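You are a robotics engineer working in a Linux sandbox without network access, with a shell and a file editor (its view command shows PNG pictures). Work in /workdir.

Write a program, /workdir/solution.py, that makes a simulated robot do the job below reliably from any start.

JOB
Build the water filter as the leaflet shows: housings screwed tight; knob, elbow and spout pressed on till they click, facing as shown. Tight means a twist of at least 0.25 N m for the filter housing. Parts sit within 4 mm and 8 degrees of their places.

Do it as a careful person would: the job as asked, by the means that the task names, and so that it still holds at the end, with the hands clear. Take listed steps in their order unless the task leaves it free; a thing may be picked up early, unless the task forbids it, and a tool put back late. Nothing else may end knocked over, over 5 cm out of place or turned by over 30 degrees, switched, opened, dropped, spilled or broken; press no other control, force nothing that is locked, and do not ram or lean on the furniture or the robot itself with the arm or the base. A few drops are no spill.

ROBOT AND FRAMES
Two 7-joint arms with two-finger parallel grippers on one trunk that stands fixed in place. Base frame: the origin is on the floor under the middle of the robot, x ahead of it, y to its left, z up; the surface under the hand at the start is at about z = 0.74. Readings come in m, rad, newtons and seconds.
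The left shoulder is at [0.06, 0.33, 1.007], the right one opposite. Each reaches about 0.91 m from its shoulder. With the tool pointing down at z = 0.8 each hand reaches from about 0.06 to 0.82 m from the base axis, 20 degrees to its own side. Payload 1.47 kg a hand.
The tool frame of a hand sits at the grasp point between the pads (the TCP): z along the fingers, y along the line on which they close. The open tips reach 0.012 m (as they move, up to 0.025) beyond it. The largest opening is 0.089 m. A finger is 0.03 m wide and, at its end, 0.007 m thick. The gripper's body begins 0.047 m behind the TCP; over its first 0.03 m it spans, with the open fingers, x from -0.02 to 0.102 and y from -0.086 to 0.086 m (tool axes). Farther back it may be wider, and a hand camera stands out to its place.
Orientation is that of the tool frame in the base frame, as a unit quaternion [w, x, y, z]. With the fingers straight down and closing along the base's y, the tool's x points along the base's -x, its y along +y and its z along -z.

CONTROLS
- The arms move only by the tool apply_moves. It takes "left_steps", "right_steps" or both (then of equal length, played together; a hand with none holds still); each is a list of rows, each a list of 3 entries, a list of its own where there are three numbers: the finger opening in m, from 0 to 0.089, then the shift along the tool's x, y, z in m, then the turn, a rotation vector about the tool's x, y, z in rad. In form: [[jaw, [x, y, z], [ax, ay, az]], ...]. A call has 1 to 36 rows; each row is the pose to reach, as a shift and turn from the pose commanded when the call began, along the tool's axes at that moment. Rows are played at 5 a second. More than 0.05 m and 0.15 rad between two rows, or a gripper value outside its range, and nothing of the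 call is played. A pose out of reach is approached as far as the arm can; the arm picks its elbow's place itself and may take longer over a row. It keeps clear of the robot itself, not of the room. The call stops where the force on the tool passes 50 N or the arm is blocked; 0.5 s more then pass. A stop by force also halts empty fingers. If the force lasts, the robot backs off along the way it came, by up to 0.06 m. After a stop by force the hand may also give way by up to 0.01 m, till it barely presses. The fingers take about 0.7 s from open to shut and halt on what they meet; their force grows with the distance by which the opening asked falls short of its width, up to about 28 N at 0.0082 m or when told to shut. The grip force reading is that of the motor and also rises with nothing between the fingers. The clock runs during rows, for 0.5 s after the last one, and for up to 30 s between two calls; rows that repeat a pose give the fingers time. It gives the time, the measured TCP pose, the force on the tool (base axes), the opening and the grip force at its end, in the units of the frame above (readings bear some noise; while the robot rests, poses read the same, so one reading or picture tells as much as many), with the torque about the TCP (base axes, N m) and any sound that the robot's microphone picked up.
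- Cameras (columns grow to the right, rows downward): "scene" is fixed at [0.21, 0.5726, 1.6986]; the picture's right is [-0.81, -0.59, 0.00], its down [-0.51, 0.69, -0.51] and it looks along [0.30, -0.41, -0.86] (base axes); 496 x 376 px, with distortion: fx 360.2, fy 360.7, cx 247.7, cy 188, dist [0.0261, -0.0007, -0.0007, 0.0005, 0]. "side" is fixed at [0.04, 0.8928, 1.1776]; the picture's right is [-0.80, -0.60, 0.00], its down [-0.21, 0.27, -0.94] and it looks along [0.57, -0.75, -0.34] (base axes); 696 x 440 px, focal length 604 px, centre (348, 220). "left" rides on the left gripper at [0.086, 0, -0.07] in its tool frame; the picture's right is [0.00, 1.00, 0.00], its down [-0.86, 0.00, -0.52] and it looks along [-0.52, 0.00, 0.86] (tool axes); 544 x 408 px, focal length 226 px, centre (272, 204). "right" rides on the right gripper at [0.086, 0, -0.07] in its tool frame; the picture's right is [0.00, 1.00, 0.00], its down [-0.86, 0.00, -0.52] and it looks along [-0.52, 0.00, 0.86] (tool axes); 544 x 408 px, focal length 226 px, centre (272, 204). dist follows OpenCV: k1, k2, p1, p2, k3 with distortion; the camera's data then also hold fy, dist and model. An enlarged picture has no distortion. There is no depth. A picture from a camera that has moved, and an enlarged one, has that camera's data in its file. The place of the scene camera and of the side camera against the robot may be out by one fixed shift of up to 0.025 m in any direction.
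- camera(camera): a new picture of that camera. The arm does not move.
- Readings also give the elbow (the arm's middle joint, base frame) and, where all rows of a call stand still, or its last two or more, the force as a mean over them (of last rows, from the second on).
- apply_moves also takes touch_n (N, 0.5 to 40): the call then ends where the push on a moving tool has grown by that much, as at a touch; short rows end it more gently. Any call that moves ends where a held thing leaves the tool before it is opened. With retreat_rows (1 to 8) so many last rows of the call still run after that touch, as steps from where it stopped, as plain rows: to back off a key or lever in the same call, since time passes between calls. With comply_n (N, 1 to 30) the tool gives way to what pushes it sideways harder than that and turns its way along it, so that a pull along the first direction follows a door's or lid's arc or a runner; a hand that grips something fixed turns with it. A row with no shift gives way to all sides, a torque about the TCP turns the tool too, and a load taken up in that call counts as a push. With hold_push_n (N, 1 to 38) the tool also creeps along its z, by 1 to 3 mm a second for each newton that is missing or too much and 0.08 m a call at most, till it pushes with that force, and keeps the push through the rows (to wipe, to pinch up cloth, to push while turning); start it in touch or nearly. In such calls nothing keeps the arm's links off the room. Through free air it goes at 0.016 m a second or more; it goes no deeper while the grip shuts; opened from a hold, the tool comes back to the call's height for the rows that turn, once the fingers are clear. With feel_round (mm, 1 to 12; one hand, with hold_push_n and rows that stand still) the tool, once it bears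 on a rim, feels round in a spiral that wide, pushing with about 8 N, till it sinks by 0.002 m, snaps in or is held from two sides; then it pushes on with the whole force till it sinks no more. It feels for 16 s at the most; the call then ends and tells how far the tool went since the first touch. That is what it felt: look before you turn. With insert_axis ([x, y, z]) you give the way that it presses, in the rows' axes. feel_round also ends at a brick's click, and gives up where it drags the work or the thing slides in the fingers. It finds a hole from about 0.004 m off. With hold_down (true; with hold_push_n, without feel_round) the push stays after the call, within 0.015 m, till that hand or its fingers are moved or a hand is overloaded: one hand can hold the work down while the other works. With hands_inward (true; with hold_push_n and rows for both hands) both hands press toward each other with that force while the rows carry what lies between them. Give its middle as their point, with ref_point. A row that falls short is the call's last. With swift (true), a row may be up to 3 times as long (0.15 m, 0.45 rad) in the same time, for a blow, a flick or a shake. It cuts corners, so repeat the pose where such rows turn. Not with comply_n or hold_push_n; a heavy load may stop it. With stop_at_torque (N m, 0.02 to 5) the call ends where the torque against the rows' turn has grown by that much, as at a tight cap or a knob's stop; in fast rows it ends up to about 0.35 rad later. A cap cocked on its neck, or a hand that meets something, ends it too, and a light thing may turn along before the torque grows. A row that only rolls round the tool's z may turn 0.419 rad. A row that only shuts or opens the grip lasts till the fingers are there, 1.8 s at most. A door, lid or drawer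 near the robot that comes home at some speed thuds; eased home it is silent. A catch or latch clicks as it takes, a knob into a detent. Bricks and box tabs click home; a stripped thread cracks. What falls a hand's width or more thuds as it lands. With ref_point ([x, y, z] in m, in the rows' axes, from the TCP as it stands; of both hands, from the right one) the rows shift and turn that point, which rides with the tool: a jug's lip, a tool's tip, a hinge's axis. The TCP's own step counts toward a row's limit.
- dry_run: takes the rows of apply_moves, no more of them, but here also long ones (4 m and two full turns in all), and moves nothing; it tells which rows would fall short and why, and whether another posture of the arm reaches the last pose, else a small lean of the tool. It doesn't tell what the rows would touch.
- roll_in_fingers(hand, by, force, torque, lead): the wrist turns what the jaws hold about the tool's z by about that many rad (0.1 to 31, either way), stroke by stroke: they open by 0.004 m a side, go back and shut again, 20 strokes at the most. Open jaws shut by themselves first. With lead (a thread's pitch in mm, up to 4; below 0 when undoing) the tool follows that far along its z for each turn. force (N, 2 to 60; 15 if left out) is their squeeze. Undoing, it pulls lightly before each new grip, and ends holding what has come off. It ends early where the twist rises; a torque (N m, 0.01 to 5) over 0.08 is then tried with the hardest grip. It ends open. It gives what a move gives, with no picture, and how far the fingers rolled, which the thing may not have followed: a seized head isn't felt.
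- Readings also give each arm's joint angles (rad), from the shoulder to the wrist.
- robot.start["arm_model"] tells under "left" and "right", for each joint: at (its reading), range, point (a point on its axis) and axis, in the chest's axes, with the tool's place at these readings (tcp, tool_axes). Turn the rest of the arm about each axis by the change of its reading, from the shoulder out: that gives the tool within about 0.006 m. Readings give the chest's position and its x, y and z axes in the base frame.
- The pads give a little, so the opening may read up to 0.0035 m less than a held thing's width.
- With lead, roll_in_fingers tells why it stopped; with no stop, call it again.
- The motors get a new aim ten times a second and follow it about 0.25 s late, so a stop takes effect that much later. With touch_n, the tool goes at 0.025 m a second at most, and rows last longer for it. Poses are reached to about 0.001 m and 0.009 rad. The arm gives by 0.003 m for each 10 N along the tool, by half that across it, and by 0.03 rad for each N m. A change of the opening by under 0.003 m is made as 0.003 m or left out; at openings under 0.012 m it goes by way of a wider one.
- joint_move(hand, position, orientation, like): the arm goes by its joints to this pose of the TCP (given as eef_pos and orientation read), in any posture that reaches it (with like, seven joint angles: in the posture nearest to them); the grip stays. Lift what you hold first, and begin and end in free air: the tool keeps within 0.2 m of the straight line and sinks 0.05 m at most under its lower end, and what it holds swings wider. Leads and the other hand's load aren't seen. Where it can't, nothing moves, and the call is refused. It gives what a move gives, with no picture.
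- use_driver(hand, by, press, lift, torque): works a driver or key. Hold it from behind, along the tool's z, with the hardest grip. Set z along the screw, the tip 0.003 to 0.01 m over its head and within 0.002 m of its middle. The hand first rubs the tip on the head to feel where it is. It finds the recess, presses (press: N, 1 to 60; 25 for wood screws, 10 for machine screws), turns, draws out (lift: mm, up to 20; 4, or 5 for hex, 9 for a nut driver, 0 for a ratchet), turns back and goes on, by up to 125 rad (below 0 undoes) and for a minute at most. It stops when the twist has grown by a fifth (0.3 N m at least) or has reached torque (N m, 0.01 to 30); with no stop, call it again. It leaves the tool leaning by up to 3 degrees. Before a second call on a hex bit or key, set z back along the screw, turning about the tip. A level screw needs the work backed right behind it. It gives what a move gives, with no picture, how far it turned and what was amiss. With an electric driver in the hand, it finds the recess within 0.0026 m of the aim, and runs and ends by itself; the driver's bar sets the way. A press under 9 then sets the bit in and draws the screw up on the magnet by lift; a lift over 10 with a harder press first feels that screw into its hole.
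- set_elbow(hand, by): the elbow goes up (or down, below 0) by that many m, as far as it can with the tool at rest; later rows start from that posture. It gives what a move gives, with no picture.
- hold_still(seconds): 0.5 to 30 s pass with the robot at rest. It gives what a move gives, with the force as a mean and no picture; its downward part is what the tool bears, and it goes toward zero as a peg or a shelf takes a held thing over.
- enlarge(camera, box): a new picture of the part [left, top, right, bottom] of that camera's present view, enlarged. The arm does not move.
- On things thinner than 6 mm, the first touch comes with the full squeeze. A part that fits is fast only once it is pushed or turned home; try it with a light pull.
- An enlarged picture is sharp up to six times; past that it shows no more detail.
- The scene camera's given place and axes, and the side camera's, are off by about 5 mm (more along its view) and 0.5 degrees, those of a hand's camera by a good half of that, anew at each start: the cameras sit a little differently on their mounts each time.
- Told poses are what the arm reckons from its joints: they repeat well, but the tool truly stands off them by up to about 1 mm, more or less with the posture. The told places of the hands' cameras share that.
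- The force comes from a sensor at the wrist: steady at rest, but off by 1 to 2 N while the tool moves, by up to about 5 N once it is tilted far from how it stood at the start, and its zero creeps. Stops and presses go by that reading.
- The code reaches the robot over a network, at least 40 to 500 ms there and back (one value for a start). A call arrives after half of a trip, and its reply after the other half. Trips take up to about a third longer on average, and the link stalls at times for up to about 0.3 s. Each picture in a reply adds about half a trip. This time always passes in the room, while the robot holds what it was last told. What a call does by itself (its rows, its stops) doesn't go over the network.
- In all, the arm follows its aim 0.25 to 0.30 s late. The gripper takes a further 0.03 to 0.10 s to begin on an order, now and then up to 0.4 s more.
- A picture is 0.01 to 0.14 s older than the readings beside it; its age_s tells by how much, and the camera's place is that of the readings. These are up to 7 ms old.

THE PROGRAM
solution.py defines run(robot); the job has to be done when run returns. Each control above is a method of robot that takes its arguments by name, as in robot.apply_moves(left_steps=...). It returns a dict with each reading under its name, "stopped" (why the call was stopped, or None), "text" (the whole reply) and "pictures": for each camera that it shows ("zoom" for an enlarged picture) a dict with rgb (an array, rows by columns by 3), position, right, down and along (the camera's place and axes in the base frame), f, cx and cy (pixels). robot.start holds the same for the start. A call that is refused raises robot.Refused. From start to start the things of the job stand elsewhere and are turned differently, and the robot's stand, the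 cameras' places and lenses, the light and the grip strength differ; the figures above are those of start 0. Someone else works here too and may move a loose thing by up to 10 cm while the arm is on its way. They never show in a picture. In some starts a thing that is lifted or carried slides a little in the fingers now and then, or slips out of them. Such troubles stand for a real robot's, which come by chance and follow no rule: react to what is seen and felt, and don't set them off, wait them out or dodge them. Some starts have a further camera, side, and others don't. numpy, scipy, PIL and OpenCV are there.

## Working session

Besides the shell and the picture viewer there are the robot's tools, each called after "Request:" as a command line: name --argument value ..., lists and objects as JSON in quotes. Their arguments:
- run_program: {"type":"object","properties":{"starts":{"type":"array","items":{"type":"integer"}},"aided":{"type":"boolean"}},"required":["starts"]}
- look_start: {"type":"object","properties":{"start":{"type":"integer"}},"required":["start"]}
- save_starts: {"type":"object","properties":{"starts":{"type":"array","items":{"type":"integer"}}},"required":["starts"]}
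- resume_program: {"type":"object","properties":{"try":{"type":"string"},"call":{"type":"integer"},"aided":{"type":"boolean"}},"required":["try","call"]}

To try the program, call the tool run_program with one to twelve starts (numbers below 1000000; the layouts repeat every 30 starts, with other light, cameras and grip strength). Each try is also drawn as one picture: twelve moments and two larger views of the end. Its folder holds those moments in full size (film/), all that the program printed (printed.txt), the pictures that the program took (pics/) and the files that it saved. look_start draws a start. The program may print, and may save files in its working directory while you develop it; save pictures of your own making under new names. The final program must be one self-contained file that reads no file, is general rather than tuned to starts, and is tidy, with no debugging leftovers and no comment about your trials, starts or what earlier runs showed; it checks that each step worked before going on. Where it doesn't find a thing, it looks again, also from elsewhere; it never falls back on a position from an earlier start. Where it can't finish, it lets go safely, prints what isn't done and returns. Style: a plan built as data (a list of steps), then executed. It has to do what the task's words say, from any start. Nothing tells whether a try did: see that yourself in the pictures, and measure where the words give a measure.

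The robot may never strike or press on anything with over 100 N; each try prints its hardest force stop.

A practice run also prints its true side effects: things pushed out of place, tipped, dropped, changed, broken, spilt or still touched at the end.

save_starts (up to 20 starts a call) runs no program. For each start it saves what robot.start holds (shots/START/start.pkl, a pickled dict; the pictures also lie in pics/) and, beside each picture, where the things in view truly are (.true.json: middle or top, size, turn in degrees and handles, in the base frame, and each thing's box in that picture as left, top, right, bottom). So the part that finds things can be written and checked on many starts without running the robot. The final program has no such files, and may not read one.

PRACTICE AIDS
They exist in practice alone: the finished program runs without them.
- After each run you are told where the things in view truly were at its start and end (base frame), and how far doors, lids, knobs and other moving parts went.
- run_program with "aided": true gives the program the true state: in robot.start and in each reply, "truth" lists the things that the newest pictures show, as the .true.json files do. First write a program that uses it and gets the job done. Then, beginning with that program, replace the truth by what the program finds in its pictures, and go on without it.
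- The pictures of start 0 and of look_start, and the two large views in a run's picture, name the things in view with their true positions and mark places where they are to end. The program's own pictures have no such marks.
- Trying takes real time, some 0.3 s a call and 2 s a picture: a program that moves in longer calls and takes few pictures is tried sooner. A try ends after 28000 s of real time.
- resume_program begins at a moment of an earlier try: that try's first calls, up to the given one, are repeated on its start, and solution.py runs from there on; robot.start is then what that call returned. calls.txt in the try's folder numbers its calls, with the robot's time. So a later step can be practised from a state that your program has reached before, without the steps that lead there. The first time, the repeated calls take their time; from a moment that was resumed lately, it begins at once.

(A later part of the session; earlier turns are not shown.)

```bash
cd /workdir && cat src/00_head.py src/10_geometry.py src/20_hand_model.py src/30_parts.py
```

```text
"""Build the water filter as its leaflet shows.

Every part has a simple solid model. The hand cameras find the parts by colour and
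fit the models to the edges in the pictures; grips and paths are chosen against the
same models. PLAN, at the end, lists the steps; each is checked before the next.
"""
from collections import namedtuple
from functools import lru_cache
from itertools import product

import cv2
import numpy as np
from scipy.ndimage import maximum_filter
from scipy.optimize import least_squares
from scipy.spatial import KDTree
from scipy.spatial.transform import Rotation

MM = 0.001
DEG = np.pi / 180
X, Y, Z = np.eye(3)
TABLE = 0.74


class Trouble(Exception):
    """A step did not go as planned; it may be tried again."""


# ---------------------------------------------------------------- geometry

def unit(v):
    return v / np.maximum(np.linalg.norm(v, axis=-1, keepdims=True), 1e-12)


def pose(position=(0, 0, 0), axes=np.eye(3)):
    T = np.eye(4)
    T[:3, :3], T[:3, 3] = axes, position
    return T


def shift(x=0.0, y=0.0, z=0.0):
    return pose((x, y, z))


def turn(axis, angle):
    return pose(axes=Rotation.from_rotvec(np.asarray(axis, float) * angle).as_matrix())


def nudge(six):
    return pose(six[:3], Rotation.from_rotvec(six[3:]).as_matrix())


def inverse(T):
    return pose(-T[:3, :3].T @ T[:3, 3], T[:3, :3].T)


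def carry(T, points):
    return np.asarray(points) @ T[:3, :3].T + T[:3, 3]


def frame(position, z_axis, x_hint):
    z = unit(np.asarray(z_axis, float))
    y = unit(np.cross(z, x_hint))
    return pose(position, np.stack([np.cross(y, z), y, z], axis=1))


def rotation_vector(A, B):
    return Rotation.from_matrix(A[:3, :3].T @ B[:3, :3]).as_rotvec()


def distance(A, B):
    return float(np.linalg.norm(A[:3, 3] - B[:3, 3]))


def angle_between(a, b):
    return float(np.arccos(np.clip(unit(a) @ unit(b), -1, 1)))


def heading(v):
    return float(np.arctan2(v[1], v[0]))


def wrapped(angle):
    return (angle + np.pi) % (2 * np.pi) - np.pi


def around(angles):
    return np.stack([np.cos(angles), np.sin(angles), np.zeros_like(angles)], axis=-1)


def slab(start, way, low, high):
    """Where lines run between two planes, as a span of their parameter."""
    way = np.where(np.abs(way) < 1e-12, 1e-12, way)
    a, b = (low - start) / way, (high - start) / way
    return np.minimum(a, b), np.maximum(a, b)


class Tube:
    """A cylinder with an optional bore, along the z of its own frame; sizes in mm."""

    def __init__(self, radius, low, high, bore=0, at=(0, 0, 0), axis=Z, colour=None,
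                 bevel=0.3, edges="top foot sides"):
        self.pose = frame(np.array(at) * MM, axis, Y if abs(axis[0]) > 0.7 else X)
        self.radius, self.bore, self.bevel = radius * MM, bore * MM, bevel * MM
        self.low, self.high = low * MM, high * MM
        self.colour, self.edges = colour, edges

    def surface(self, gap):
        heights = np.linspace(self.low, self.high, int((self.high - self.low) / gap) + 2)
        angles = np.linspace(0, 2 * np.pi, int(7 * self.radius / gap) + 4, endpoint=False)
        wall = (around(angles)[:, None] * self.radius + heights[:, None] * Z).reshape(-1, 3)
        return np.vstack([wall, around(angles[::3]) * self.bore + self.high * Z])

    def filling(self):
        """A few points well inside the material."""
        radius = (self.radius + self.bore) / 2 if self.bore else 0.6 * self.radius
        heights = np.linspace(self.low, self.high, int((self.high - self.low) / 0.025) + 3)[1:-1]
        ring = around(np.linspace(0, 2 * np.pi, 8 if radius > 4 * MM else 2, endpoint=False)) * radius
        return (ring[:, None] + heights[:, None] * Z).reshape(-1, 3)

    def outline(self, eye, gap):
        """Points and tangents of the rims and of the two sides as seen from the eye."""
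        points, tangents = [np.zeros((0, 3))], [np.zeros((0, 3))]
        rims = [z for name, z in (("top", self.high - self.bevel), ("foot", self.low + self.bevel))
                if name in self.edges]
        for height, radius in product(rims, [self.radius - self.bevel] + [self.bore + self.bevel] * (self.bore > 0)):
            angles = np.linspace(0, 2 * np.pi, int(6.3 * radius / gap) + 6, endpoint=False)
            points.append(around(angles) * radius + height * Z)
            tangents.append(around(angles + np.pi / 2))
        away = np.hypot(eye[0], eye[1])
        if "sides" in self.edges and away > 1.2 * self.radius:
            count = int((self.high - self.low) / gap) + 3
            heights = np.linspace(self.low, self.high, count)[1:-1, None] * Z
            for side in (-1, 1):
                angle = heading(eye) + side * np.arccos(self.radius / away)
                points.append(around(np.array(angle)) * self.radius + heights)
                tangents.append(np.tile(Z, (len(heights), 1)))
        return np.vstack(points), np.vstack(tangents)

    def blocks(self, points, eye, grow):
        """Which lines of sight from the points to the eye pass through the material."""
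        way = eye - points
        a = np.maximum((way[:, :2] ** 2).sum(1), 1e-12)
        b = (way[:, :2] * points[:, :2]).sum(1)

        def span(radius):
            square = b * b - a * ((points[:, :2] ** 2).sum(1) - radius ** 2)
            root = np.where(square > 0, np.sqrt(np.abs(square)), -np.inf)
            return (-b - root) / a, (-b + root) / a

        first, last = slab(points[:, 2], way[:, 2], self.low - grow, self.high + grow)
        enter, leave = span(self.radius + grow)
        first, last = np.maximum(np.maximum(first, enter), 0), np.minimum(np.minimum(last, leave), 1)
        if not self.bore:
            return first < last
        enter, leave = span(self.bore - grow)
        return (first < last) & ((first < enter) | (last > leave))

    def depth(self, points):
        """Distance from the points to the material, below zero inside."""
        radius = np.hypot(points[:, 0], points[:, 1])
        side = np.maximum(radius - self.radius, self.bore - radius if self.bore else -1)
        end = np.maximum(self.low - points[:, 2], points[:, 2] - self.high)
        return np.hypot(np.maximum(side, 0), np.maximum(end, 0)) + np.minimum(np.maximum(side, end), 0)


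class Block:
    """A box given by its spans along x, y and z, in mm."""

    def __init__(self, x, y, z, placed=np.eye(4), colour=None, edges=""):
        spans = np.sort(np.array([x, y, z], float), axis=1) * MM
        self.pose = placed @ pose(spans.mean(1))
        self.half = (spans[:, 1] - spans[:, 0]) / 2
        self.colour, self.edges = colour, edges

    def lattice(self, half, gap):
        axes = [np.linspace(-h, h, int(2 * h / gap) + 2) for h in half]
        return np.stack(np.meshgrid(*axes), axis=-1).reshape(-1, 3)

    def surface(self, gap):
        points = self.lattice(self.half, max(gap, self.half.max() / 12))
        return points[(np.abs(points) > self.half - 1e-9).any(1)]

    def filling(self):
        points = self.lattice(0.85 * self.half, self.half.max() / 4)
        return points[points[:, 2] > 0]

    def outline(self, eye, gap):
        """Points and tangents of the edges round the top face."""
        points, tangents = [np.zeros((0, 3))], [np.zeros((0, 3))]
        for along, side in product((0, 1), (-1, 1)) if self.edges else ():
            count = int(min(2 * self.half[along] / gap, 20)) + 2
            line = np.tile(self.half * (side, side, 1), (count, 1))
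            line[:, along] = np.linspace(-0.9, 0.9, count) * self.half[along]
            points.append(line)
            tangents.append(np.tile(np.eye(3)[along], (count, 1)))
        return np.vstack(points), np.vstack(tangents)

    def blocks(self, points, eye, grow):
        first, last = slab(points, eye - points, -self.half - grow, self.half + grow)
        return np.maximum(first.max(1), 0) < np.minimum(last.min(1), 1)

    def depth(self, points):
        out = np.abs(points) - self.half
        return np.linalg.norm(np.maximum(out, 0), axis=1) + np.minimum(out.max(1), 0)


def hidden(points, eye, placed_solids, grow):
    """Which points cannot be seen from the eye past (pose, solid) pairs."""
    result = np.zeros(len(points), bool)
    for T, solid in placed_solids:
        back = inverse(T @ solid.pose)
        result |= solid.blocks(carry(back, points), carry(back, eye), grow)
    return result


# ---------------------------------------------------------------- the hand's own shape

WIDEST = 0.089
PAD_HALF = 0.015
CAMERA_MOUNT = pose((0.086, 0, -0.07), np.array([[0, -0.8551, -0.5185], [1, 0, 0], [0, -0.5185, 0.8551]]))
WRIST_BACK, WRIST_ASIDE, UPPER_ARM, FOREARM = 0.247, 0.076, 0.2976, 0.351


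def tip_reach(opening):
    """How far the fingertips stand beyond the TCP; they swing on links of 55 mm."""
    return np.sqrt(0.055 ** 2 - (opening / 2 - 0.009) ** 2) - 0.0305


def finger_solids(opening):
    half, tip = opening / 2 / MM, tip_reach(opening) / MM
    return [block for side in (-1, 1) for block in (
        Block((-15, 15), (side * half, side * (half + 7)), (tip - 38, tip)),
        Block((-10, 10), (side * half, side * (half + 14)), (tip - 40, tip - 9)),
        Block((-17, 17), (side * max(half - 12, 0), side * (half + 20)), (-50, tip - 37)),
        Block((-9, 9), (side * half, side * (half + 43)), (-85, tip - 52)))]


HAND_BODY = [Block((-22, 22), (-51, 51), (-80, -47)),
             Block((-36, 36), (-52, 52), (-170, -80)),
             Block((-52, -25), (-18, 18), (-120, -76)),
             Block((70, 108), (-20, 20), (-92, -54)),
             Block((30, 90), (-8, 8), (-130, -80)),
             Tube(48, -300, -150)]


# ---------------------------------------------------------------- the parts

class Kind:
    """The shape of a part, upright as it is built in, and the ways it can lie on a top.

    Hints are shapes that only tell which colour is to be seen there.
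    """

    def __init__(self, name, solids, rests=(), round_=True, hints=(), sure=True):
        self.name, self.solids, self.round, self.sure = name, solids, round_, sure
        self.cloud = np.vstack([carry(s.pose, s.surface(7 * MM)) for s in solids])
        self.centre = (self.cloud.min(0) + self.cloud.max(0)) / 2
        self.reach = np.linalg.norm(self.cloud - self.centre, axis=1).max()
        self.height = self.cloud[:, 2].max()
        self.rests = [self.resting(R) for R in rests]
        tinted = [s for s in (*solids, *hints) if s.colour]
        self.colours = [(colour, np.vstack([carry(s.pose, s.filling()) for s in tinted if s.colour == colour]))
                        for colour in sorted({s.colour for s in tinted})]

    def resting(self, R):
        """The pose, turned by R, that has its middle over the origin and rests on z = 0."""
        middle = carry(R, self.centre)
        lowest = min(carry(R @ s.pose, s.surface(1.5 * MM))[:, 2].min() for s in self.solids)
        return shift(-middle[0], -middle[1], -lowest) @ R


class Thing:
    def __init__(self, kind, T):
        self.kind, self.pose = kind, T
        self.built_in = False

    @property
    def middle(self):
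        return carry(self.pose, self.kind.centre)

    @property
    def cloud(self):
        return carry(self.pose, self.kind.cloud)

    @property
    def lean(self):
        return angle_between(self.pose[:3, 2], Z)

    def placed_solids(self):
        return [(self.pose, solid) for solid in self.kind.solids]


def spout_solids():
    bend = np.linspace(0, np.pi, 11)
    course = [(0, 0, 31)] + [(35.5 * np.cos(a) - 35.5, 0, 106 + 35.5 * np.sin(a)) for a in bend]
    course = np.array(course + [(-71, 0, 92)], float)
    pipe = [Tube(4.6, 0, np.linalg.norm(b - a), at=a, axis=b - a, edges="sides", colour="busy")
            for a, b in zip(course, course[1:])]
    return [Tube(5.5, -14, 0, edges=""), Tube(8.8, 0, 31)] + pipe


UPRIGHT, ON_SIDE, UPSIDE_DOWN = np.eye(4), turn(Y, 90 * DEG), turn(Y, 180 * DEG)
DECK = 32
NECKS = [(0, 85), (0, 0), (0, -85)]
INLET, OUTLET, VALVE, CUP_SEAT = (-71, 100), (10, -165), (-71, -85), (-60, -165)

BASE = Kind("base", [Block((-98, 46), (-196, 126), (0, DECK), colour="white")]
            + [Tube(22, 0, 14.5, 19.8, at=(*at, DECK), colour="dark") for at in NECKS]
            + [Tube(7, 0, 17, at=(*at, DECK), edges="") for at in NECKS]
            + [Tube(12, 0, 17, 5.8, at=(*at, DECK), colour="dark") for at in (INLET, OUTLET)]
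            + [Tube(9.8, 0, 2, at=(*VALVE, DECK)), Tube(3.5, 2, 16, at=(*VALVE, DECK), edges=""),
               Tube(31, 0, 5, 29, at=(*CUP_SEAT, DECK), edges="")], [UPRIGHT], round_=False)
RING = Kind("sealing ring", [Tube(28, 0, 4, 23, colour="red", bevel=0.4)], [UPRIGHT])
CARTRIDGES = {name: Kind(name + " cartridge", [Tube(17.5, 0, 74, 7.7, colour=side)], [UPRIGHT, ON_SIDE],
                         hints=[Tube(17.5, 72, 74, 7.7, colour=top)])
              for name, side, top in (("white", "pale", "white"), ("black", "dark", "grey"), ("blue", "blue", "blue"))}
PLUG = Kind("end plug", [Tube(7, 0, 8), Tube(15, 8, 18, colour="green", bevel=0.5)],
            [UPRIGHT, UPSIDE_DOWN, turn(Y, 45 * DEG)])
HOUSING = Kind("filter housing", [Tube(28.5, 0, 13, 24, colour="dark"),
                                  Tube(26, 13, 98, colour="glass", bevel=1)],
               [UPRIGHT, turn(Y, 91.7 * DEG), UPSIDE_DOWN])
KNOB = Kind("tap knob", [Tube(14, 0, 19, colour="dark", bevel=0.6)], [UPRIGHT, ON_SIDE])
ELBOW = Kind("inlet elbow", [Tube(5.5, 0, 16, colour="blue", bevel=0.6),
                             Tube(9.5, 16, 39.5, colour="blue", bevel=0.1),
                             Tube(7.3, 39.5, 42, edges="top"),
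                             Tube(6.5, 8, 17, at=(0, 0, 32), axis=Y, colour="blue", bevel=0.1),
                             Tube(4.5, 17, 30, at=(0, 0, 32), axis=Y, colour="blue", bevel=0.6)],
             [turn(Y, side * 90 * DEG) @ turn(Z, -side * 9.6 * DEG) for side in (1, -1)], round_=False)
CUP = Kind("drip cup", [Tube(28, 0, 20, 25.3, colour="dark"), Tube(25.3, 0, 2, colour="dark", edges="")], [UPRIGHT])
GRATE = Kind("drip grate", [Tube(24.8, 0, 5, edges=""), Tube(28, 5, 13, edges=""),
                            Tube(27.2, 13, 15, colour="grey", edges="top")], [UPRIGHT])
SPOUT = Kind("spout", spout_solids(), round_=False)

BOARD = 11
RACK = Kind("ring rack", [Block((-34, 34), (-126, 126), (0, BOARD), edges="top")]
            + [Block((side * 13, side * 35), (y - 3, y + 3), (BOARD, 20))
               for side in (-1, 1) for y in (-85, 0, 85)], round_=False)
STAND = Kind("spout stand", [Block((-45, 45), (-35, 125), (0, BOARD), edges="top"),
                             Tube(10, BOARD, 25), Tube(10, BOARD, 25, 5.8, at=(0, 90, 0))], round_=False)
IN_STAND = shift(z=25 * MM)
SLOPE = turn(Y, -55 * DEG)
LEAFLET = Kind("leaflet", [Block((0, 320), (-210, 210), (-3, 0), SLOPE, edges="top"),
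                           Block((0, 180), (-210, 210), (0, 3))], round_=False,
               hints=[Block((5, 90), (-230, 230), (-1, 0), SLOPE, "grey"),
                      Block((-16, -6), (-210, 210), (0, 1), colour="wood")]
               + [Block((0, 90), (side * 218, side * 230), (-1, 0), SLOPE, "wood") for side in (-1, 1)])
```

```bash
cd /workdir && cat src/40_vision.py src/45_finding.py
```

```text
# ---------------------------------------------------------------- seeing

EDGE_FLOOR, EDGE_FULL = 0.008, 0.04
Marks = namedtuple("Marks", "view scale points pixels normals")


def ramp(value, zero, one):
    return np.clip((value - zero) / (one - zero), 0, 1)


def tones(rgb):
    """Redness, blueness and lightness, as logarithms."""
    red, green, blue = np.moveaxis(np.log(cv2.GaussianBlur(rgb, (0, 0), 0.8) + 0.02), -1, 0)
    return np.stack([red - green, blue - green, green], axis=-1)


def colour_layers(tone):
    """How well each pixel fits the parts' colours, from its tone against the table's wood."""
    red, blue, light = np.moveaxis(tone, -1, 0)
    cool = blue - red
    plain = ramp(cool, 0.95, 0.75) * ramp(red + blue, -0.45, -0.25)
    grey = ramp(cool, 0.17, 0.35) * plain
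    slope = np.hypot(*np.gradient(light))
    layers = {"grey": grey,
              "busy": ramp(cv2.GaussianBlur(slope, (0, 0), 1.5), 0.03, 0.09),
              "white": grey * ramp(light, -0.3, 0.1),
              "glass": grey * ramp(light, -0.7, -0.4) * ramp(light, 0.55, 0.25),
              "dark": np.maximum(grey * ramp(light, 0.15, -0.2), ramp(light, -0.9, -1.2) * plain),
              "pale": ramp(cool, 0.06, 0.2) * plain * ramp(light, -0.8, -0.3),
              "red": ramp(red, 0.12, 0.35),
              "green": ramp(red + blue, -0.4, -0.7) * ramp(red, -0.3, -0.5),
              "blue": ramp(cool, 0.75, 1.05) * ramp(blue, 0.35, 0.5),
              "wood": ramp(np.hypot(red, blue), 0.22, 0.12) * ramp(light, -1.2, -0.9)}
    layers["other"] = 1 - layers["wood"]
    layers["ground"] = np.maximum(layers["wood"], grey * ramp(light, 0.0, 0.3))
    return {name: (255 * layer).astype(np.uint8) for name, layer in layers.items()}


class View:
    """One picture of a hand's camera, with the place that it was taken from."""

    def __init__(self, hand, picture):
        self.hand, self.opening = hand, hand.opening
        axes = np.stack([picture[name] for name in ("right", "down", "along")], axis=1)
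        self.told = pose(picture["position"], Rotation.from_matrix(axes).as_matrix())
        self.focal = picture["f"]
        self.principal = np.array([picture["cx"], picture["cy"]]) - 0.5
        self.rgb = np.asarray(picture["rgb"], np.float32) / 255
        self.size = np.array(self.rgb.shape[1::-1])
        self.smooth = cv2.GaussianBlur(np.sqrt(self.rgb), (0, 0), 0.8)
        self.made = {}

    @property
    def camera(self):
        return self.hand.offset @ self.told @ self.hand.lens_error

    @property
    def tool(self):
        return self.hand.offset @ self.told @ inverse(CAMERA_MOUNT)

    def project(self, points, camera=None):
        local = carry(inverse(self.camera if camera is None else camera), points)
        return self.focal * local[..., :2] / np.maximum(local[..., 2:], 1e-3) + self.principal

    def pixels_per_metre(self, point):
        return self.focal / max(carry(inverse(self.camera), point)[2], 0.03)

    def inside(self, pixels, margin=1):
        return ((pixels >= margin) & (pixels <= self.size - 1 - margin)).all(-1)

    def lookup(self, layer, pixels):
        cells = np.clip(np.rint(pixels), 0, self.size - 1).astype(int)
        return layer[cells[..., 1], cells[..., 0]]

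    def own_solids(self):
        return [(self.tool, solid) for solid in finger_solids(self.opening) + HAND_BODY[:1]]

    def past(self, screens, margin):
        """Where the picture is not covered by (pose, solid) pairs, with a margin in pixels."""
        mask = np.ones(self.rgb.shape[:2], np.uint8)
        for T, solid in screens:
            points = carry(T @ solid.pose, solid.surface(0.01))
            points = points[carry(inverse(self.camera), points)[:, 2] > 0.01]
            if len(points):
                cv2.fillConvexPoly(mask, cv2.convexHull(self.project(points).astype(np.int32)), 0)
        mask[[0, -1]] = mask[:, [0, -1]] = 0
        return cv2.erode(mask, np.ones((2 * margin + 1,) * 2, np.uint8)).astype(bool)

    def open_sight(self):
        if self.made.get("lens") is not self.hand.lens_error:
            self.made.update(lens=self.hand.lens_error, open=self.past(self.own_solids(), 3))
        return self.made["open"]

    def edge_layers(self):
        """Edge strength from 0 to 255, for eight directions of the edge's normal."""
        if "edges" not in self.made:
            gx, gy = (cv2.Sobel(self.smooth, -1, *order, scale=1 / 8) for order in ((1, 0), (0, 1)))
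            layers = []
            for c, s, _ in around(np.arange(8) * np.pi / 8):
                across = np.linalg.norm(c * gx + s * gy, axis=2)
                along = np.linalg.norm(c * gy - s * gx, axis=2)
                ridge = across - along - 0.5 * cv2.GaussianBlur(across, (0, 0), 2.5)
                layers.append(np.sqrt(np.clip((ridge - 0.002) / 0.025, 0, 1)) * 255)
            self.made["edges"] = np.stack(layers).astype(np.uint8)
        return self.made["edges"]

    def colour(self, name):
        if "colours" not in self.made:
            self.made["colours"] = colour_layers(tones(self.rgb) - self.hand.wood)
        return self.made["colours"][name]

    def marks(self, T, points, tangents):
        """Model edge points that lie in the picture, with their pixels and normals."""
        pixels = self.project(carry(T, points))
        way = unit(self.project(carry(T, points + 1e-4 * tangents)) - pixels)
        keep = self.inside(pixels, 2)
        scale = self.pixels_per_metre(carry(T, points[keep].mean(0))) if keep.any() else 0.0
        return Marks(self, scale, points[keep], pixels[keep], way[keep, ::-1] * (1, -1))

    def shows(self, points, screens=()):
        """Which of the points lie in the picture, hidden neither by the hand nor by the screens."""
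        pixels = self.project(points)
        seen = self.inside(pixels, 2)
        if np.linalg.norm(points - self.tool[:3, 3], axis=1).min() < 0.06:
            screens = self.own_solids() + list(screens)
        else:
            seen &= self.lookup(self.open_sight(), pixels)
        return seen & ~hidden(points, self.camera[:3, 3], screens, 0.0) if seen.any() else seen

    def may_show(self, kind, T):
        middle = carry(T, kind.centre)
        return self.inside(self.project(middle), -kind.reach * self.pixels_per_metre(middle))

    def visible_edges(self, T, kind, screens=()):
        eye = self.camera[:3, 3]
        gap = max(2 * MM, 5 / self.pixels_per_metre(carry(T, kind.centre)))
        points, tangents = [], []
        for solid in kind.solids:
            p, t = solid.outline(carry(inverse(T @ solid.pose), eye), gap)
            points.append(carry(solid.pose, p))
            tangents.append(t @ solid.pose[:3, :3].T)
        points, tangents = np.vstack(points), np.vstack(tangents)
        keep = self.shows(carry(T, points), screens)
        keep &= ~hidden(carry(T, points), eye, [(T, s) for s in kind.solids], -0.7 * MM)
        return self.marks(T, points[keep], tangents[keep])

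    def trace(self, marks, reach):
        """Search along each mark's normal; gives the edge's offset in pixels and a weight."""
        steps = np.arange(-np.ceil(reach) - 1.5, np.ceil(reach) + 1.6, 0.5)
        line = marks.pixels[:, None] + steps[:, None] * marks.normals[:, None]
        aside = marks.normals[:, None, ::-1] * (1.3, -1.3)
        profile = sum(cv2.remap(self.smooth, (line + k * aside).astype(np.float32), None, cv2.INTER_LINEAR,
                                borderMode=cv2.BORDER_REPLICATE) for k in (-1, 0, 1)) / 3
        slope = np.linalg.norm(profile[:, 2:] - profile[:, :-2], axis=2)
        before, here, after = slope[:, :-2], slope[:, 1:-1], slope[:, 2:]
        merit = (np.minimum(here, EDGE_FULL) + 0.1 * here) * np.exp(-(steps[2:-2] / reach) ** 2)
        merit *= (here >= before) & (here >= after)
        best = (np.arange(len(merit)), merit.argmax(1))
        bend = np.minimum(before[best] - 2 * here[best] + after[best], -1e-9)
        offset = steps[2:-2][best[1]] + 0.5 * np.clip(0.5 * (before[best] - after[best]) / bend, -1, 1)
        return offset, np.clip((here[best] - EDGE_FLOOR) / EDGE_FULL, 0, 1) * (merit[best] > 0)


def settle(start, spread, reaches, gather, pixels_of):
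    """Move parameters till model edges lie on picture edges.

    spread holds each parameter's prior deviation (0 keeps it fixed); gather(x) gives the
    marks, and pixels_of(x, i, marks) the pixels of the i-th of them. Each reach (in mm) is
    one round of search. Returns the parameters and the share of marks that met an edge.
    """
    x, free = np.array(start, float), np.flatnonzero(spread)
    prior = np.diag(1 / np.asarray(spread, float)[free] ** 2)
    support = 0.0
    for reach in reaches:
        rows = []
        for i, marks in enumerate(gather(x)):
            if len(marks.points) == 0:
                continue
            span = float(np.clip(reach * MM * marks.scale, 2, 30))
            offset, weight = marks.view.trace(marks, span)
            slopes = [((pixels_of(x + 1e-5 * np.eye(len(x))[k], i, marks) - marks.pixels)
                       * marks.normals).sum(1) / 1e-5 for k in free]
            close = max(0.9, 0.35 * MM * marks.scale)
            rows.append(np.column_stack([offset, weight, np.full(len(offset), span),
                                         np.full(len(offset), close)] + slopes))
        if not rows:
            return x, 0.0
        table = np.vstack(rows)
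        (offset, weight, span, close), J = table[:, :4].T, table[:, 4:]
        step = np.zeros(len(free))
        for width in (0.6, 0.4, 0.3, 0.25):
            w = weight / (1 + ((offset - J @ step) / (width * span)) ** 2) ** 2 / close ** 2
            step = np.linalg.solve(J.T @ (J * w[:, None]) + prior, J.T @ (w * offset) - prior @ x[free])
        x[free] += step
        support = float(np.mean(np.minimum(3 * weight, 1) * (np.abs(offset - J @ step) < close)))
    return x, support


def moved(T, kind, six, pivot=None):
    """T shifted and turned in a pivot's frame; without one, about the part's middle in the base's axes."""
    pivot = pose(carry(T, kind.centre)) if pivot is None else pivot
    return pivot @ nudge(six) @ inverse(pivot) @ T


def fit(kind, T, views, spread, reaches=(2, 1.2, 0.7), screens=(), pivot=None, begin=None):
    """Refine a pose; spread is in mm and degrees. Returns the pose and its edge support."""
    def gather(x):
        return [v.visible_edges(moved(T, kind, x, pivot), kind, screens) for v in views]

    def pixels_of(x, _, marks):
        return marks.view.project(carry(moved(T, kind, x, pivot), marks.points))

    spread = np.array(spread, float) * np.repeat([MM, DEG], 3)
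    x, support = settle(np.zeros(6) if begin is None else begin, spread, reaches, gather, pixels_of)
    return moved(T, kind, x, pivot), support


def sweep(kind, T, views, spans, screens=(), pivot=None):
    """Try a grid of small moves (spans in mm and degrees); gives the best, and how it meets edges."""
    marks = [m for m in (v.visible_edges(T, kind, screens) for v in views) if len(m.points)]
    if not marks:
        return np.zeros(6), 0.0
    pixel = 1 / max(m.scale for m in marks)
    spans = np.array(spans, float) * np.repeat([MM, DEG], 3)
    steps = np.repeat([pixel, pixel / kind.reach], 3) * 1.2
    while np.prod(2 * np.ceil(spans / steps) + 1) > 4000:
        steps *= 1.15
    grid = np.array(list(product(*(np.linspace(-s, s, 2 * int(np.ceil(s / d)) + 1) for s, d in zip(spans, steps)))))
    total = np.zeros(len(grid))
    for m in marks:
        some = slice(None, None, len(m.points) // 120 + 1)
        points, pixels, normals = m.points[some], m.pixels[some], m.normals[some]
        slopes = np.stack([m.view.project(carry(moved(T, kind, 1e-5 * e, pivot), points)) - pixels
                           for e in np.eye(6)]) / 1e-5
        cells = np.clip(np.rint(pixels + np.tensordot(grid, slopes, 1)), 0, m.view.size - 1).astype(int)
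        bins = np.rint(np.arctan2(normals[:, 1], normals[:, 0]) * 8 / np.pi).astype(int) % 8
        slack = int(steps[0] * m.scale / 2.5)
        layers = m.view.edge_layers()
        if slack:
            layers = np.stack([cv2.dilate(layer, np.ones((2 * slack + 1,) * 2, np.uint8)) for layer in layers])
        total += layers[bins, cells[..., 1], cells[..., 0]].mean(1) * len(m.points)
    return grid[total.argmax()], total.max() / 255 / sum(len(m.points) for m in marks)


def locate(kind, T, views, spans, screens=(), pivot=None):
    """Find a part within the spans (mm and degrees) of a guessed pose."""
    begin = sweep(kind, T, views, spans, screens, pivot)[0]
    return fit(kind, T, views, spans, screens=screens, pivot=pivot, begin=begin)


# ---------------------------------------------------------------- finding

CELL = 0.004
WORK_AREA = ((0.24, -0.72), (1.0, 0.72))
Find = namedtuple("Find", "score kind pose")


def wood_tone(views):
    samples = np.vstack([tones(v.rgb)[v.open_sight()][::17] for v in views])
    return np.median(samples[samples[:, 0] - samples[:, 1] > 0.25], axis=0)


def halo(kind):
    """Points on the table round a part that rests over the origin."""
    return around(np.arange(12) * np.pi / 6) * (kind.reach + 0.012) + TABLE * Z


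class ColourMap:
    """The colours that a set of views shows on level grids over an area."""

    def __init__(self, views, area=WORK_AREA, screens=()):
        self.sights = [(v, (v.open_sight() & v.past(screens, 2)).astype(np.float32)) for v in views]
        self.corner = np.array(area[0])
        self.shape = tuple(np.ceil((area[1] - self.corner) / CELL).astype(int))
        self.levels = {}

    def warp(self, view, layer, z):
        grid = np.array([[0, CELL, self.corner[0]], [CELL, 0, self.corner[1]], [0, 0, z], [0, 0, 1]])
        lens = np.array([[view.focal, 0, view.principal[0]], [0, view.focal, view.principal[1]], [0, 0, 1]])
        return cv2.warpPerspective(layer, lens @ (inverse(view.camera) @ grid)[:3], self.shape[::-1],
                                   flags=cv2.INTER_LINEAR | cv2.WARP_INVERSE_MAP).astype(np.float32)

    def level(self, colour, z):
        """The mean fit to a colour at a height, over the views that show the place."""
        key = colour, round(z / 0.006)
        if key not in self.levels:
            total, weight = 0.0, 0.3
            for view, sight in self.sights:
                seen = self.warp(view, sight, key[1] * 0.006)
                total = total + seen * self.warp(view, view.colour(colour), key[1] * 0.006) / 255
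                weight = weight + seen
            self.levels[key] = total / weight
        return self.levels[key]

    def share(self, colour, points):
        """For each cell, how well the points fit a colour if their origin is moved there."""
        total = np.zeros(self.shape, np.float32)
        for x, y, z in points:
            move = np.array([[1, 0, -round(y / CELL)], [0, 1, -round(x / CELL)]], np.float32)
            total += cv2.warpAffine(self.level(colour, z), move, self.shape[::-1], flags=cv2.INTER_NEAREST)
        return total / len(points)

    def match(self, kind, T):
        shares = [self.share(colour, carry(T, points)) for colour, points in kind.colours]
        if kind.reach < 0.1:
            ground = self.share("ground", halo(kind))
            return (np.mean(shares, axis=0) + np.min(shares, axis=0)) / 2 * np.sqrt(ground)
        return np.mean(shares, axis=0)

    def places(self, kind, rests, yaws):
        """The likeliest places by colour alone, best first, each with the poses worth trying there."""
        groups = [[turn(Z, yaw) @ rest for yaw in ([0] if kind.round and abs(rest[2, 2]) > 0.99 else yaws)]
                  for rest in rests]
        matches = [np.stack([self.match(kind, T) for T in group]) for group in groups]
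        best = cv2.GaussianBlur(np.concatenate(matches).max(0), (0, 0), 0.8)
        cells = np.argwhere((best == maximum_filter(best, 5)) & (best > 0.2))
        for i, j in sorted(cells, key=lambda cell: -best[cell[0], cell[1]]):
            poses = []
            for group, match in zip(groups, matches):
                near = match[:, max(i - 2, 0):i + 3, max(j - 2, 0):j + 3]
                by_yaw = near.max((1, 2))
                peaks = np.flatnonzero(by_yaw >= maximum_filter(by_yaw, 3, mode="wrap"))
                for k in sorted(peaks, key=lambda k: -by_yaw[k])[:3]:
                    cell = np.array(np.unravel_index(near[k].argmax(), near[k].shape)) + np.maximum((i - 2, j - 2), 0)
                    if by_yaw[k] > 0.75 * best[i, j]:
                        poses.append(shift(*(self.corner + CELL * cell)) @ group[k])
            yield poses


def colour_share(colour, points, views, screens):
    values = np.concatenate([v.lookup(v.colour(colour), v.project(points)[v.shows(points, screens)])
                             for v in views] + [[]])
    return values.sum() / 255 / (len(values) + 0.2 * len(points))


def colour_fit(kind, T, views, screens=()):
    """How well the pictures show the part's colours where T puts it."""
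    return float(np.mean([colour_share(colour, carry(T, points), views, screens) for colour, points in kind.colours]))


def examine(kind, poses, views, screens=()):
    """Fit the best of some rough poses to the pictures, and score it by edges and colour."""
    views = [v for v in views if v.may_show(kind, poses[0])]
    tries = []
    for T in poses:
        spans = (8, 8, 0, 0, 0, 0 if kind.round and abs(T[2, 2]) > 0.99 else 10)
        begin, edges = sweep(kind, T, views, spans, screens)
        colour = colour_fit(kind, moved(T, kind, begin), views, screens)
        tries.append((edges * np.sqrt(colour) * (1.1 if T[2, 2] > 0.99 else 1), T, spans, begin))
    _, T, spans, begin = max(tries, key=lambda one: one[0])
    T, support = fit(kind, T, views, spans, screens=screens, begin=begin)
    alone = 1.0
    if kind.reach < 0.1:
        ring = halo(kind) + carry(T, kind.centre) * (1, 1, 0)
        alone = ramp(colour_share("ground", ring, views, [*screens, *Thing(kind, T).placed_solids()]), -0.3, 0.5)
    return Find(support * np.sqrt(colour_fit(kind, T, views, screens)) * alone, kind, T)


def pad_outline(opening):
    """Points and tangents along the edges of the two pads, in the tool's frame."""
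    tip, points, tangents = tip_reach(opening) - 0.8 * MM, [], []
    for y in (-opening / 2, opening / 2):
        for start, way, length in (((-14.7 * MM, y, tip - 3 * MM), -Z, 20),
                                   ((-12 * MM, y, tip), X, 24),
                                   ((14.7 * MM, y + np.sign(y) * 1.5 * MM, tip), np.sign(y) * Y, 4)):
            points.append(np.array(start) + np.arange(length)[:, None] * MM * way)
            tangents.append(np.tile(way, (length, 1)))
    return np.vstack(points), np.vstack(tangents)


def calibrate(hand, base, base_views, pad_view):
    """Find how the camera truly sits on the hand, from pictures of the base and of the pads.

    The unknowns are the camera's offset (6), the base's offset (6) and the pads' gap (1).
    """
    spread = np.array([3, 3, 6, 0, 0, 0, 5, 5, 1, 0, 0, 0, 0.01]) * MM
    spread[[3, 4, 5, 9, 10, 11, 12]] = 0.5 * DEG, 0.5 * DEG, 0.5 * DEG, 0.1 * DEG, 0.1 * DEG, 2 * DEG, 0.01
    hand.lens_error = np.eye(4)
    corners = np.array([(*at, DECK + 8) for at in NECKS + [INLET, OUTLET]]) * MM
    sighted = [v.project(carry(locate(BASE, base, [v], (12, 12, 6, 0, 0, 1.5))[0], corners)) for v in base_views]

    def placed(x, i):
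        if i < len(base_views):
            return moved(base, BASE, x[6:12])
        return pad_view.tool @ np.diag([1, 1 + x[12], 1, 1])

    def pixels(x, i, view, points):
        return view.project(carry(placed(x, i), points), view.told @ nudge(x[:6]))

    def gather(x):
        hand.lens_error = nudge(x[:6])
        marks = [v.visible_edges(placed(x, 0), BASE) for v in base_views]
        return marks + [pad_view.marks(placed(x, len(marks)), *pad_outline(pad_view.opening))]

    def misfit(x):
        return np.concatenate([(pixels(x, i, v, corners) - sighted[i]).ravel()
                               for i, v in enumerate(base_views)] + [x / spread])

    rough = least_squares(misfit, np.zeros(13), x_scale=spread, loss="soft_l1").x
    x, support = settle(rough, spread, (2, 1.5, 1, 0.7, 0.6), gather, lambda x, i, m: pixels(x, i, m.view, m.points))
    hand.lens_error = nudge(x[:6])
    return placed(x, 0), support
```

```bash
cd /workdir && cat src/47_scene.py src/50_motion.py
```

```text
# ---------------------------------------------------------------- what is where

EVERY_YAW = np.arange(0, 360, 15) * DEG
FACING = np.arange(-30, 31, 5) * DEG
SURE, CLEAR, SEEN = 0.4, 0.4, 0.3
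LOOSE_KINDS = [*CARTRIDGES.values(), *[PLUG] * 3, *[HOUSING] * 3, KNOB, ELBOW, CUP, GRATE]


def overlap(a, b):
    """How deep the surface of one thing lies inside the other."""
    if np.linalg.norm(a.middle - b.middle) > a.kind.reach + b.kind.reach:
        return 0.0
    points = carry(a.pose, np.vstack([a.kind.cloud, a.kind.centre]))
    return -min(s.depth(carry(inverse(b.pose @ s.pose), points)).min() for s in b.kind.solids)


class Scene:
    """The things on the table, as last seen."""

    def __init__(self):
        self.things = []

    def every(self, *kinds):
        return [thing for thing in self.things if thing.kind in kinds]

    def screens(self, but=()):
        """The solids that can hide things; the clear housings do not count."""
        return [pair for thing in self.things if thing not in but for pair in thing.placed_solids()
                if pair[1].colour != "glass"]

    def floor(self, point):
        """The height of the top on which a thing would rest at this point."""
        for thing in self.every(BASE, RACK, STAND):
            plate = thing.kind.solids[0]
            if (np.abs(carry(inverse(thing.pose @ plate.pose), point)[:2]) < plate.half[:2]).all():
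                return thing.pose[2, 3] + 2 * plate.half[2]
        return TABLE

    def candidates(self, kind, colours, views, count, but=(), rests=None, yaws=EVERY_YAW):
        """Examined poses for a kind, at the places that its colours suggest."""
        finds, others = [], [thing for thing in self.things if thing not in but]
        left = {False: count, True: 3}
        for poses in colours.places(kind, rests or [shift(z=TABLE) @ T for T in kind.rests], yaws):
            rise = 0 if rests or not poses else self.floor(carry(poses[0], kind.centre)) - TABLE
            poses = [shift(z=rise) @ T for T in poses if left[rise > 0]]
            poses = [T for T in poses if all(overlap(Thing(kind, T), other) < 8 * MM for other in others)]
            if poses:
                finds.append(examine(kind, poses, views, self.screens(but)))
                left[rise > 0] -= 1
            if not left[False]:
                break
        return finds

    def claim(self, wanted, finds):
        """Give the best finds that do not overlap to the things wanted; gives those left without.

        The grate comes last, as its plain outline fits the cup too.
        """
        wanted, taken = list(wanted), []
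        for find in sorted(finds, key=lambda find: (find.kind is GRATE, -find.score)):
            here = Thing(find.kind, find.pose)
            suitors = [thing for thing in wanted if thing.kind is find.kind]
            apart = all(max(overlap(here, t), overlap(t, here)) < 4 * MM and distance(t.pose, here.pose) > 0.012
                        for t in taken)
            if find.score > (SEEN if find.kind is BASE else SURE) and suitors and apart:
                thing = min(suitors, key=lambda thing: np.linalg.norm(thing.middle - here.middle))
                thing.pose = find.pose
                wanted.remove(thing)
                taken.append(thing)
        self.things += [thing for thing in taken if thing not in self.things]
        return wanted

    def search(self, wanted, views, area=WORK_AREA, **how):
        """Look for the things in the pictures; gives those that were not found."""
        if not wanted:
            return []
        colours = ColourMap(views, area, [p for t in self.every(LEAFLET) for p in t.placed_solids()])
        kinds = [thing.kind for thing in wanted]
        finds = [find for kind in dict.fromkeys(kinds)
                 for find in self.candidates(kind, colours, views, kinds.count(kind) + 4, wanted, **how)]
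        return self.claim(wanted, finds)

    def take_stock(self, views):
        """Find whatever is still missing, the large things first; gives the names of those not found."""
        def lacking(kinds):
            return [Thing(kind, np.eye(4)) for kind in dict.fromkeys(kinds)
                    for _ in range(kinds.count(kind) - len(self.every(kind)))]

        missing = []
        for kinds, height in (([RING] * 3, 20 * MM), ([LEAFLET], 0), ([SPOUT], 25 * MM)):
            missing += self.search(lacking(kinds), views, rests=[shift(z=TABLE + height)], yaws=FACING)
        rings, spouts = sorted(self.every(RING), key=lambda ring: ring.middle[1]), self.every(SPOUT)
        if len(rings) == 3 and not self.every(RACK):
            across = np.cross(rings[2].middle - rings[0].middle, Z)
            self.things.append(Thing(RACK, frame((*rings[1].middle[:2], TABLE), Z, across)))
            for ring in rings:
                ring.pose = frame(ring.pose[:3, 3], Z, across)
        if spouts and not self.every(STAND):
            self.things.append(Thing(STAND, locate(STAND, spouts[0].pose @ inverse(IN_STAND), views,
                                                   (2, 2, 0, 0, 0, 6))[0]))
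        missing += self.search(lacking(LOOSE_KINDS), views)
        return [thing.kind.name for thing in missing]

    def note_clutter(self, views):
        """Box in whatever else stands on the table: places that no picture shows as wood or as a known thing."""
        colours = ColourMap(views, screens=[pair for thing in self.things for pair in thing.placed_solids()])
        heights = np.zeros(colours.shape)
        for z in np.arange(0.006, 0.25, 0.012):
            solid = (colours.level("other", TABLE + z) > 0.8) & (heights > z - 0.02)
            heights[solid] = z + 0.006
        tall = cv2.morphologyEx((heights > 0.03).astype(np.uint8), cv2.MORPH_OPEN, np.ones((5, 5), np.uint8))
        count, labels = cv2.connectedComponents(tall)
        for label in range(1, count):
            cells = np.argwhere(labels == label)
            centre, size, angle = cv2.minAreaRect((colours.corner + CELL * cells).astype(np.float32) / MM)
            box = Block((-size[0] / 2, size[0] / 2), (-size[1] / 2, size[1] / 2), (0, heights[labels == label].max() / MM))
            self.things.append(Thing(Kind("other thing", [box], sure=False), shift(*np.array(centre) * MM, TABLE) @ turn(Z, angle * DEG)))


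# ---------------------------------------------------------------- moving

DOWNWARD = np.diag([-1.0, 1.0, -1.0, 1.0])
ROLL_LIMIT = 148 * DEG
ELBOW_UP = [-0.6, -0.5, 0.0, 2.3, 0.0, 1.35, -1.85]


def tool_pose(position, yaw):
    """Fingers straight down; at yaw 0 the camera is on the robot's side of them."""
    return pose(position) @ turn(Z, yaw) @ DOWNWARD


def raised(T, height):
    return shift(z=height) @ T


def dot(a, b):
    return (a * b).sum(-1, keepdims=True)


class Hand:
    """One arm with its gripper and camera.

    pose is where the tool is, and aim where it was last sent: rows count from the aim.
    """

    def __init__(self, robot, side):
        self.robot, self.side = robot, side
        self.sign = 1 if side == "left" else -1
        self.shoulder = np.array(robot.start["chest position"]) + robot.start["arm_model"][side]["point"][0]
        self.home = tool_pose((0.33, 0.52 * self.sign, 1.05), 110 * DEG * self.sign)
        self.offset, self.lens_error, self.wood = np.eye(4), np.eye(4), None
        self.held, self.hold, self.grip = None, None, None
        self.shunned, self.clicked = [], False
        self.read(robot.start)
        self.aim, self.jaw = self.pose, min(self.opening, WIDEST)

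    def read(self, reply):
        if self.side + "_eef_pos" in reply:
            axes = Rotation.from_quat(np.roll(reply[self.side + "_orientation"], -1)).as_matrix()
            self.pose = self.offset @ pose(reply[self.side + "_eef_pos"], axes)
            self.opening = reply[self.side + "_grip_width"]
            self.force = np.array(reply[self.side + "_wrist_force"])
            self.joints = reply[self.side + "_joint angles"]
        self.clicked |= "heard: snap" in reply["text"]
        if self.held:
            self.held.pose = self.pose @ self.hold
        return reply

    def correct_by(self, offset):
        """Shift this arm's reckoning, so that both arms agree on where things are."""
        self.pose, self.aim, self.offset = offset @ self.pose, offset @ self.aim, offset @ self.offset

    def posture(self, T):
        """The wrist's middle as seen from the shoulder, its way outward, and the last joint's roll."""
        x, z = T[..., :3, 0], T[..., :3, 2]
        flange = T[..., :3, 3] - WRIST_BACK * z - self.shoulder
        outward = unit(flange - z * dot(flange, z))
        roll = np.arctan2(dot(np.cross(outward, x), z), dot(outward, x))[..., 0]
        return flange - WRIST_ASIDE * outward, outward, roll

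    def with_roll(self, position, z, roll):
        outward = self.posture(frame(position, z, (0.3, 0.5, 0.8)))[1]
        return frame(position, z, outward) @ turn(Z, roll)

    def stretch(self, T):
        return np.linalg.norm(self.posture(T)[0], axis=-1) / (UPPER_ARM + FOREARM)

    def strain(self, T):
        """How awkward poses are for the arm; infinite where they are out of reach."""
        wrist, _, roll = self.posture(T)
        stretch, near = self.stretch(T), np.hypot(wrist[..., 0], wrist[..., 1])
        cost = 3 * ramp(stretch, 0.9, 0.975) ** 2 + 2 * ramp(near, 0.22, 0.13) + ramp(abs(roll), 2.0, ROLL_LIMIT)
        for failed in self.shunned:
            cost = cost + 3 * (np.abs((T - failed) * (1, 1, 1, 10)).max((-1, -2)) < 0.4)
        return np.where((stretch > 0.975) | (near < 0.13) | (wrist[..., 0] < 0.06) | (abs(roll) > ROLL_LIMIT),
                        np.inf, cost)

    def between(self, A, B, step=0.048, swing=0.145):
        """Poses from A to B, B included, that never roll the wrist through its stop."""
        first, last = self.posture(A)[2], self.posture(B)[2]
        if A is self.aim:
            first = wrapped(first + self.sign * self.joints[6]) - self.sign * self.joints[6]
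        axis, lean = unit(np.cross(A[:3, 2], B[:3, 2])), angle_between(A[:3, 2], B[:3, 2])
        count = max(1, int(np.ceil(distance(A, B) / step)))
        while True:
            poses = [self.with_roll(A[:3, 3] + s * (B[:3, 3] - A[:3, 3]),
                                    carry(turn(axis, s * lean), A[:3, 2]), first + s * (last - first))
                     for s in np.arange(1, count + 1) / count]
            worst = max(np.linalg.norm(rotation_vector(P, Q)) for P, Q in zip([A] + poses, poses))
            if worst <= swing or count > 80:
                return poses
            count = max(count + 1, int(count * min(worst / swing, 2)))

    def play(self, poses, **options):
        """Go through the poses, in as many calls as they need; gives why it stopped, or None."""
        while poses:
            count, back = 1, inverse(self.aim)
            while count < min(len(poses), 36) and np.linalg.norm(rotation_vector(self.aim, poses[count])) < 2.9:
                count += 1
            rows = [[self.jaw, (back @ T)[:3, 3].tolist(), rotation_vector(self.aim, T).tolist()]
                    for T in poses[:count]]
            reply = self.read(self.robot.apply_moves(**{self.side + "_steps": rows}, **options))
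            astray = reply["stopped"] or "out of reach" in reply["text"] or "hold_push_n" in options
            self.aim = self.pose if astray else poses[count - 1]
            if reply["stopped"]:
                return reply["stopped"]
            poses = poses[count:]
            if astray and poses:
                poses = self.between(self.aim, poses[0]) + poses[1:]
        return None

    def go(self, T, step=0.048, rest=0, **options):
        return self.play(self.between(self.aim, T, step) + [T] * rest, **options)

    def go_exactly(self, T, **options):
        """Go to a pose, let the arm settle and correct what is left over."""
        for _ in range(3):
            if self.go(T, 0.02, rest=3, **options):
                raise Trouble(f"the {self.side} hand met something")
            if distance(self.pose, T) < 0.6 * MM and np.linalg.norm(rotation_vector(self.pose, T)) < 0.008:
                return
            self.aim = self.pose
        if distance(self.pose, T) > 2.5 * MM:
            raise Trouble(f"the {self.side} hand cannot reach its place")

    def set_jaw(self, opening):
        self.jaw = float(np.clip(opening, 0, WIDEST))
        self.play([self.aim])

    def raise_elbow(self):
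        """Bring the elbow back over the arm, from where it has drifted; only at home."""
        orientation = np.roll(Rotation.from_matrix(self.home[:3, :3]).as_quat(), 1)
        self.read(self.robot.joint_move(hand=self.side, position=self.home[:3, 3].tolist(),
                                        orientation=orientation.tolist(), like=ELBOW_UP))
        self.aim = self.pose

    def roll(self, angle, torque, lead):
        """Turn what stands between the fingers; gives how far they rolled and whether it went tight."""
        reply = self.read(self.robot.roll_in_fingers(hand=self.side, by=angle, force=25, torque=torque, lead=lead))
        self.aim, self.jaw = self.pose, min(self.opening, WIDEST)
        return abs(reply["fingers rolled"]), "torque asked for" in str(reply["stopped"])

    def picture(self, box):
        reply = self.read(self.robot.enlarge(camera=self.side, box=[int(round(b)) for b in box]))
        return View(self, reply["pictures"]["zoom"])

    def wide_view(self):
        return self.picture((78, 0, 466, 291))

    def view_of(self, points, margin):
        """An enlarged picture that holds the points and a margin (m) round them."""
        local = carry(inverse(self.pose @ CAMERA_MOUNT), np.atleast_2d(points))
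        scale = 226.4 / np.maximum(local[:, 2:], 0.03)
        pixels = local[:, :2] * scale + (272, 204)
        low, high = (pixels - margin * scale).min(0), (pixels + margin * scale).max(0)
        half = np.array([4, 3]) * np.clip(np.ceil(max((high - low) / (8, 6))), 12, 68)
        middle = np.rint(np.clip((low + high) / 2, half, (544, 408) - half))
        return self.picture(np.concatenate([middle - half, middle + half]))

    def viewpoint(self, point, height, turned, aside=(0, 0, 0)):
        """A pose that has the point in the picture, from as nearly overhead as the arm can."""
        outward = unit((point - self.shoulder) * (1, 1, 0))
        upright = tool_pose((0, 0, 0), heading(outward) + turned * self.sign)
        sight = carry(upright, (-np.sin(22 * DEG), 0, np.cos(22 * DEG)))
        for back in np.arange(0, 0.3, 0.02):
            way = back * outward - height * Z - aside
            T = (pose(point - way) @ turn(unit(np.cross(sight, way)), angle_between(sight, way))
                 @ upright @ pose(-CAMERA_MOUNT[:3, 3]))
            if self.stretch(T) < 0.95:
                break
        return T
```

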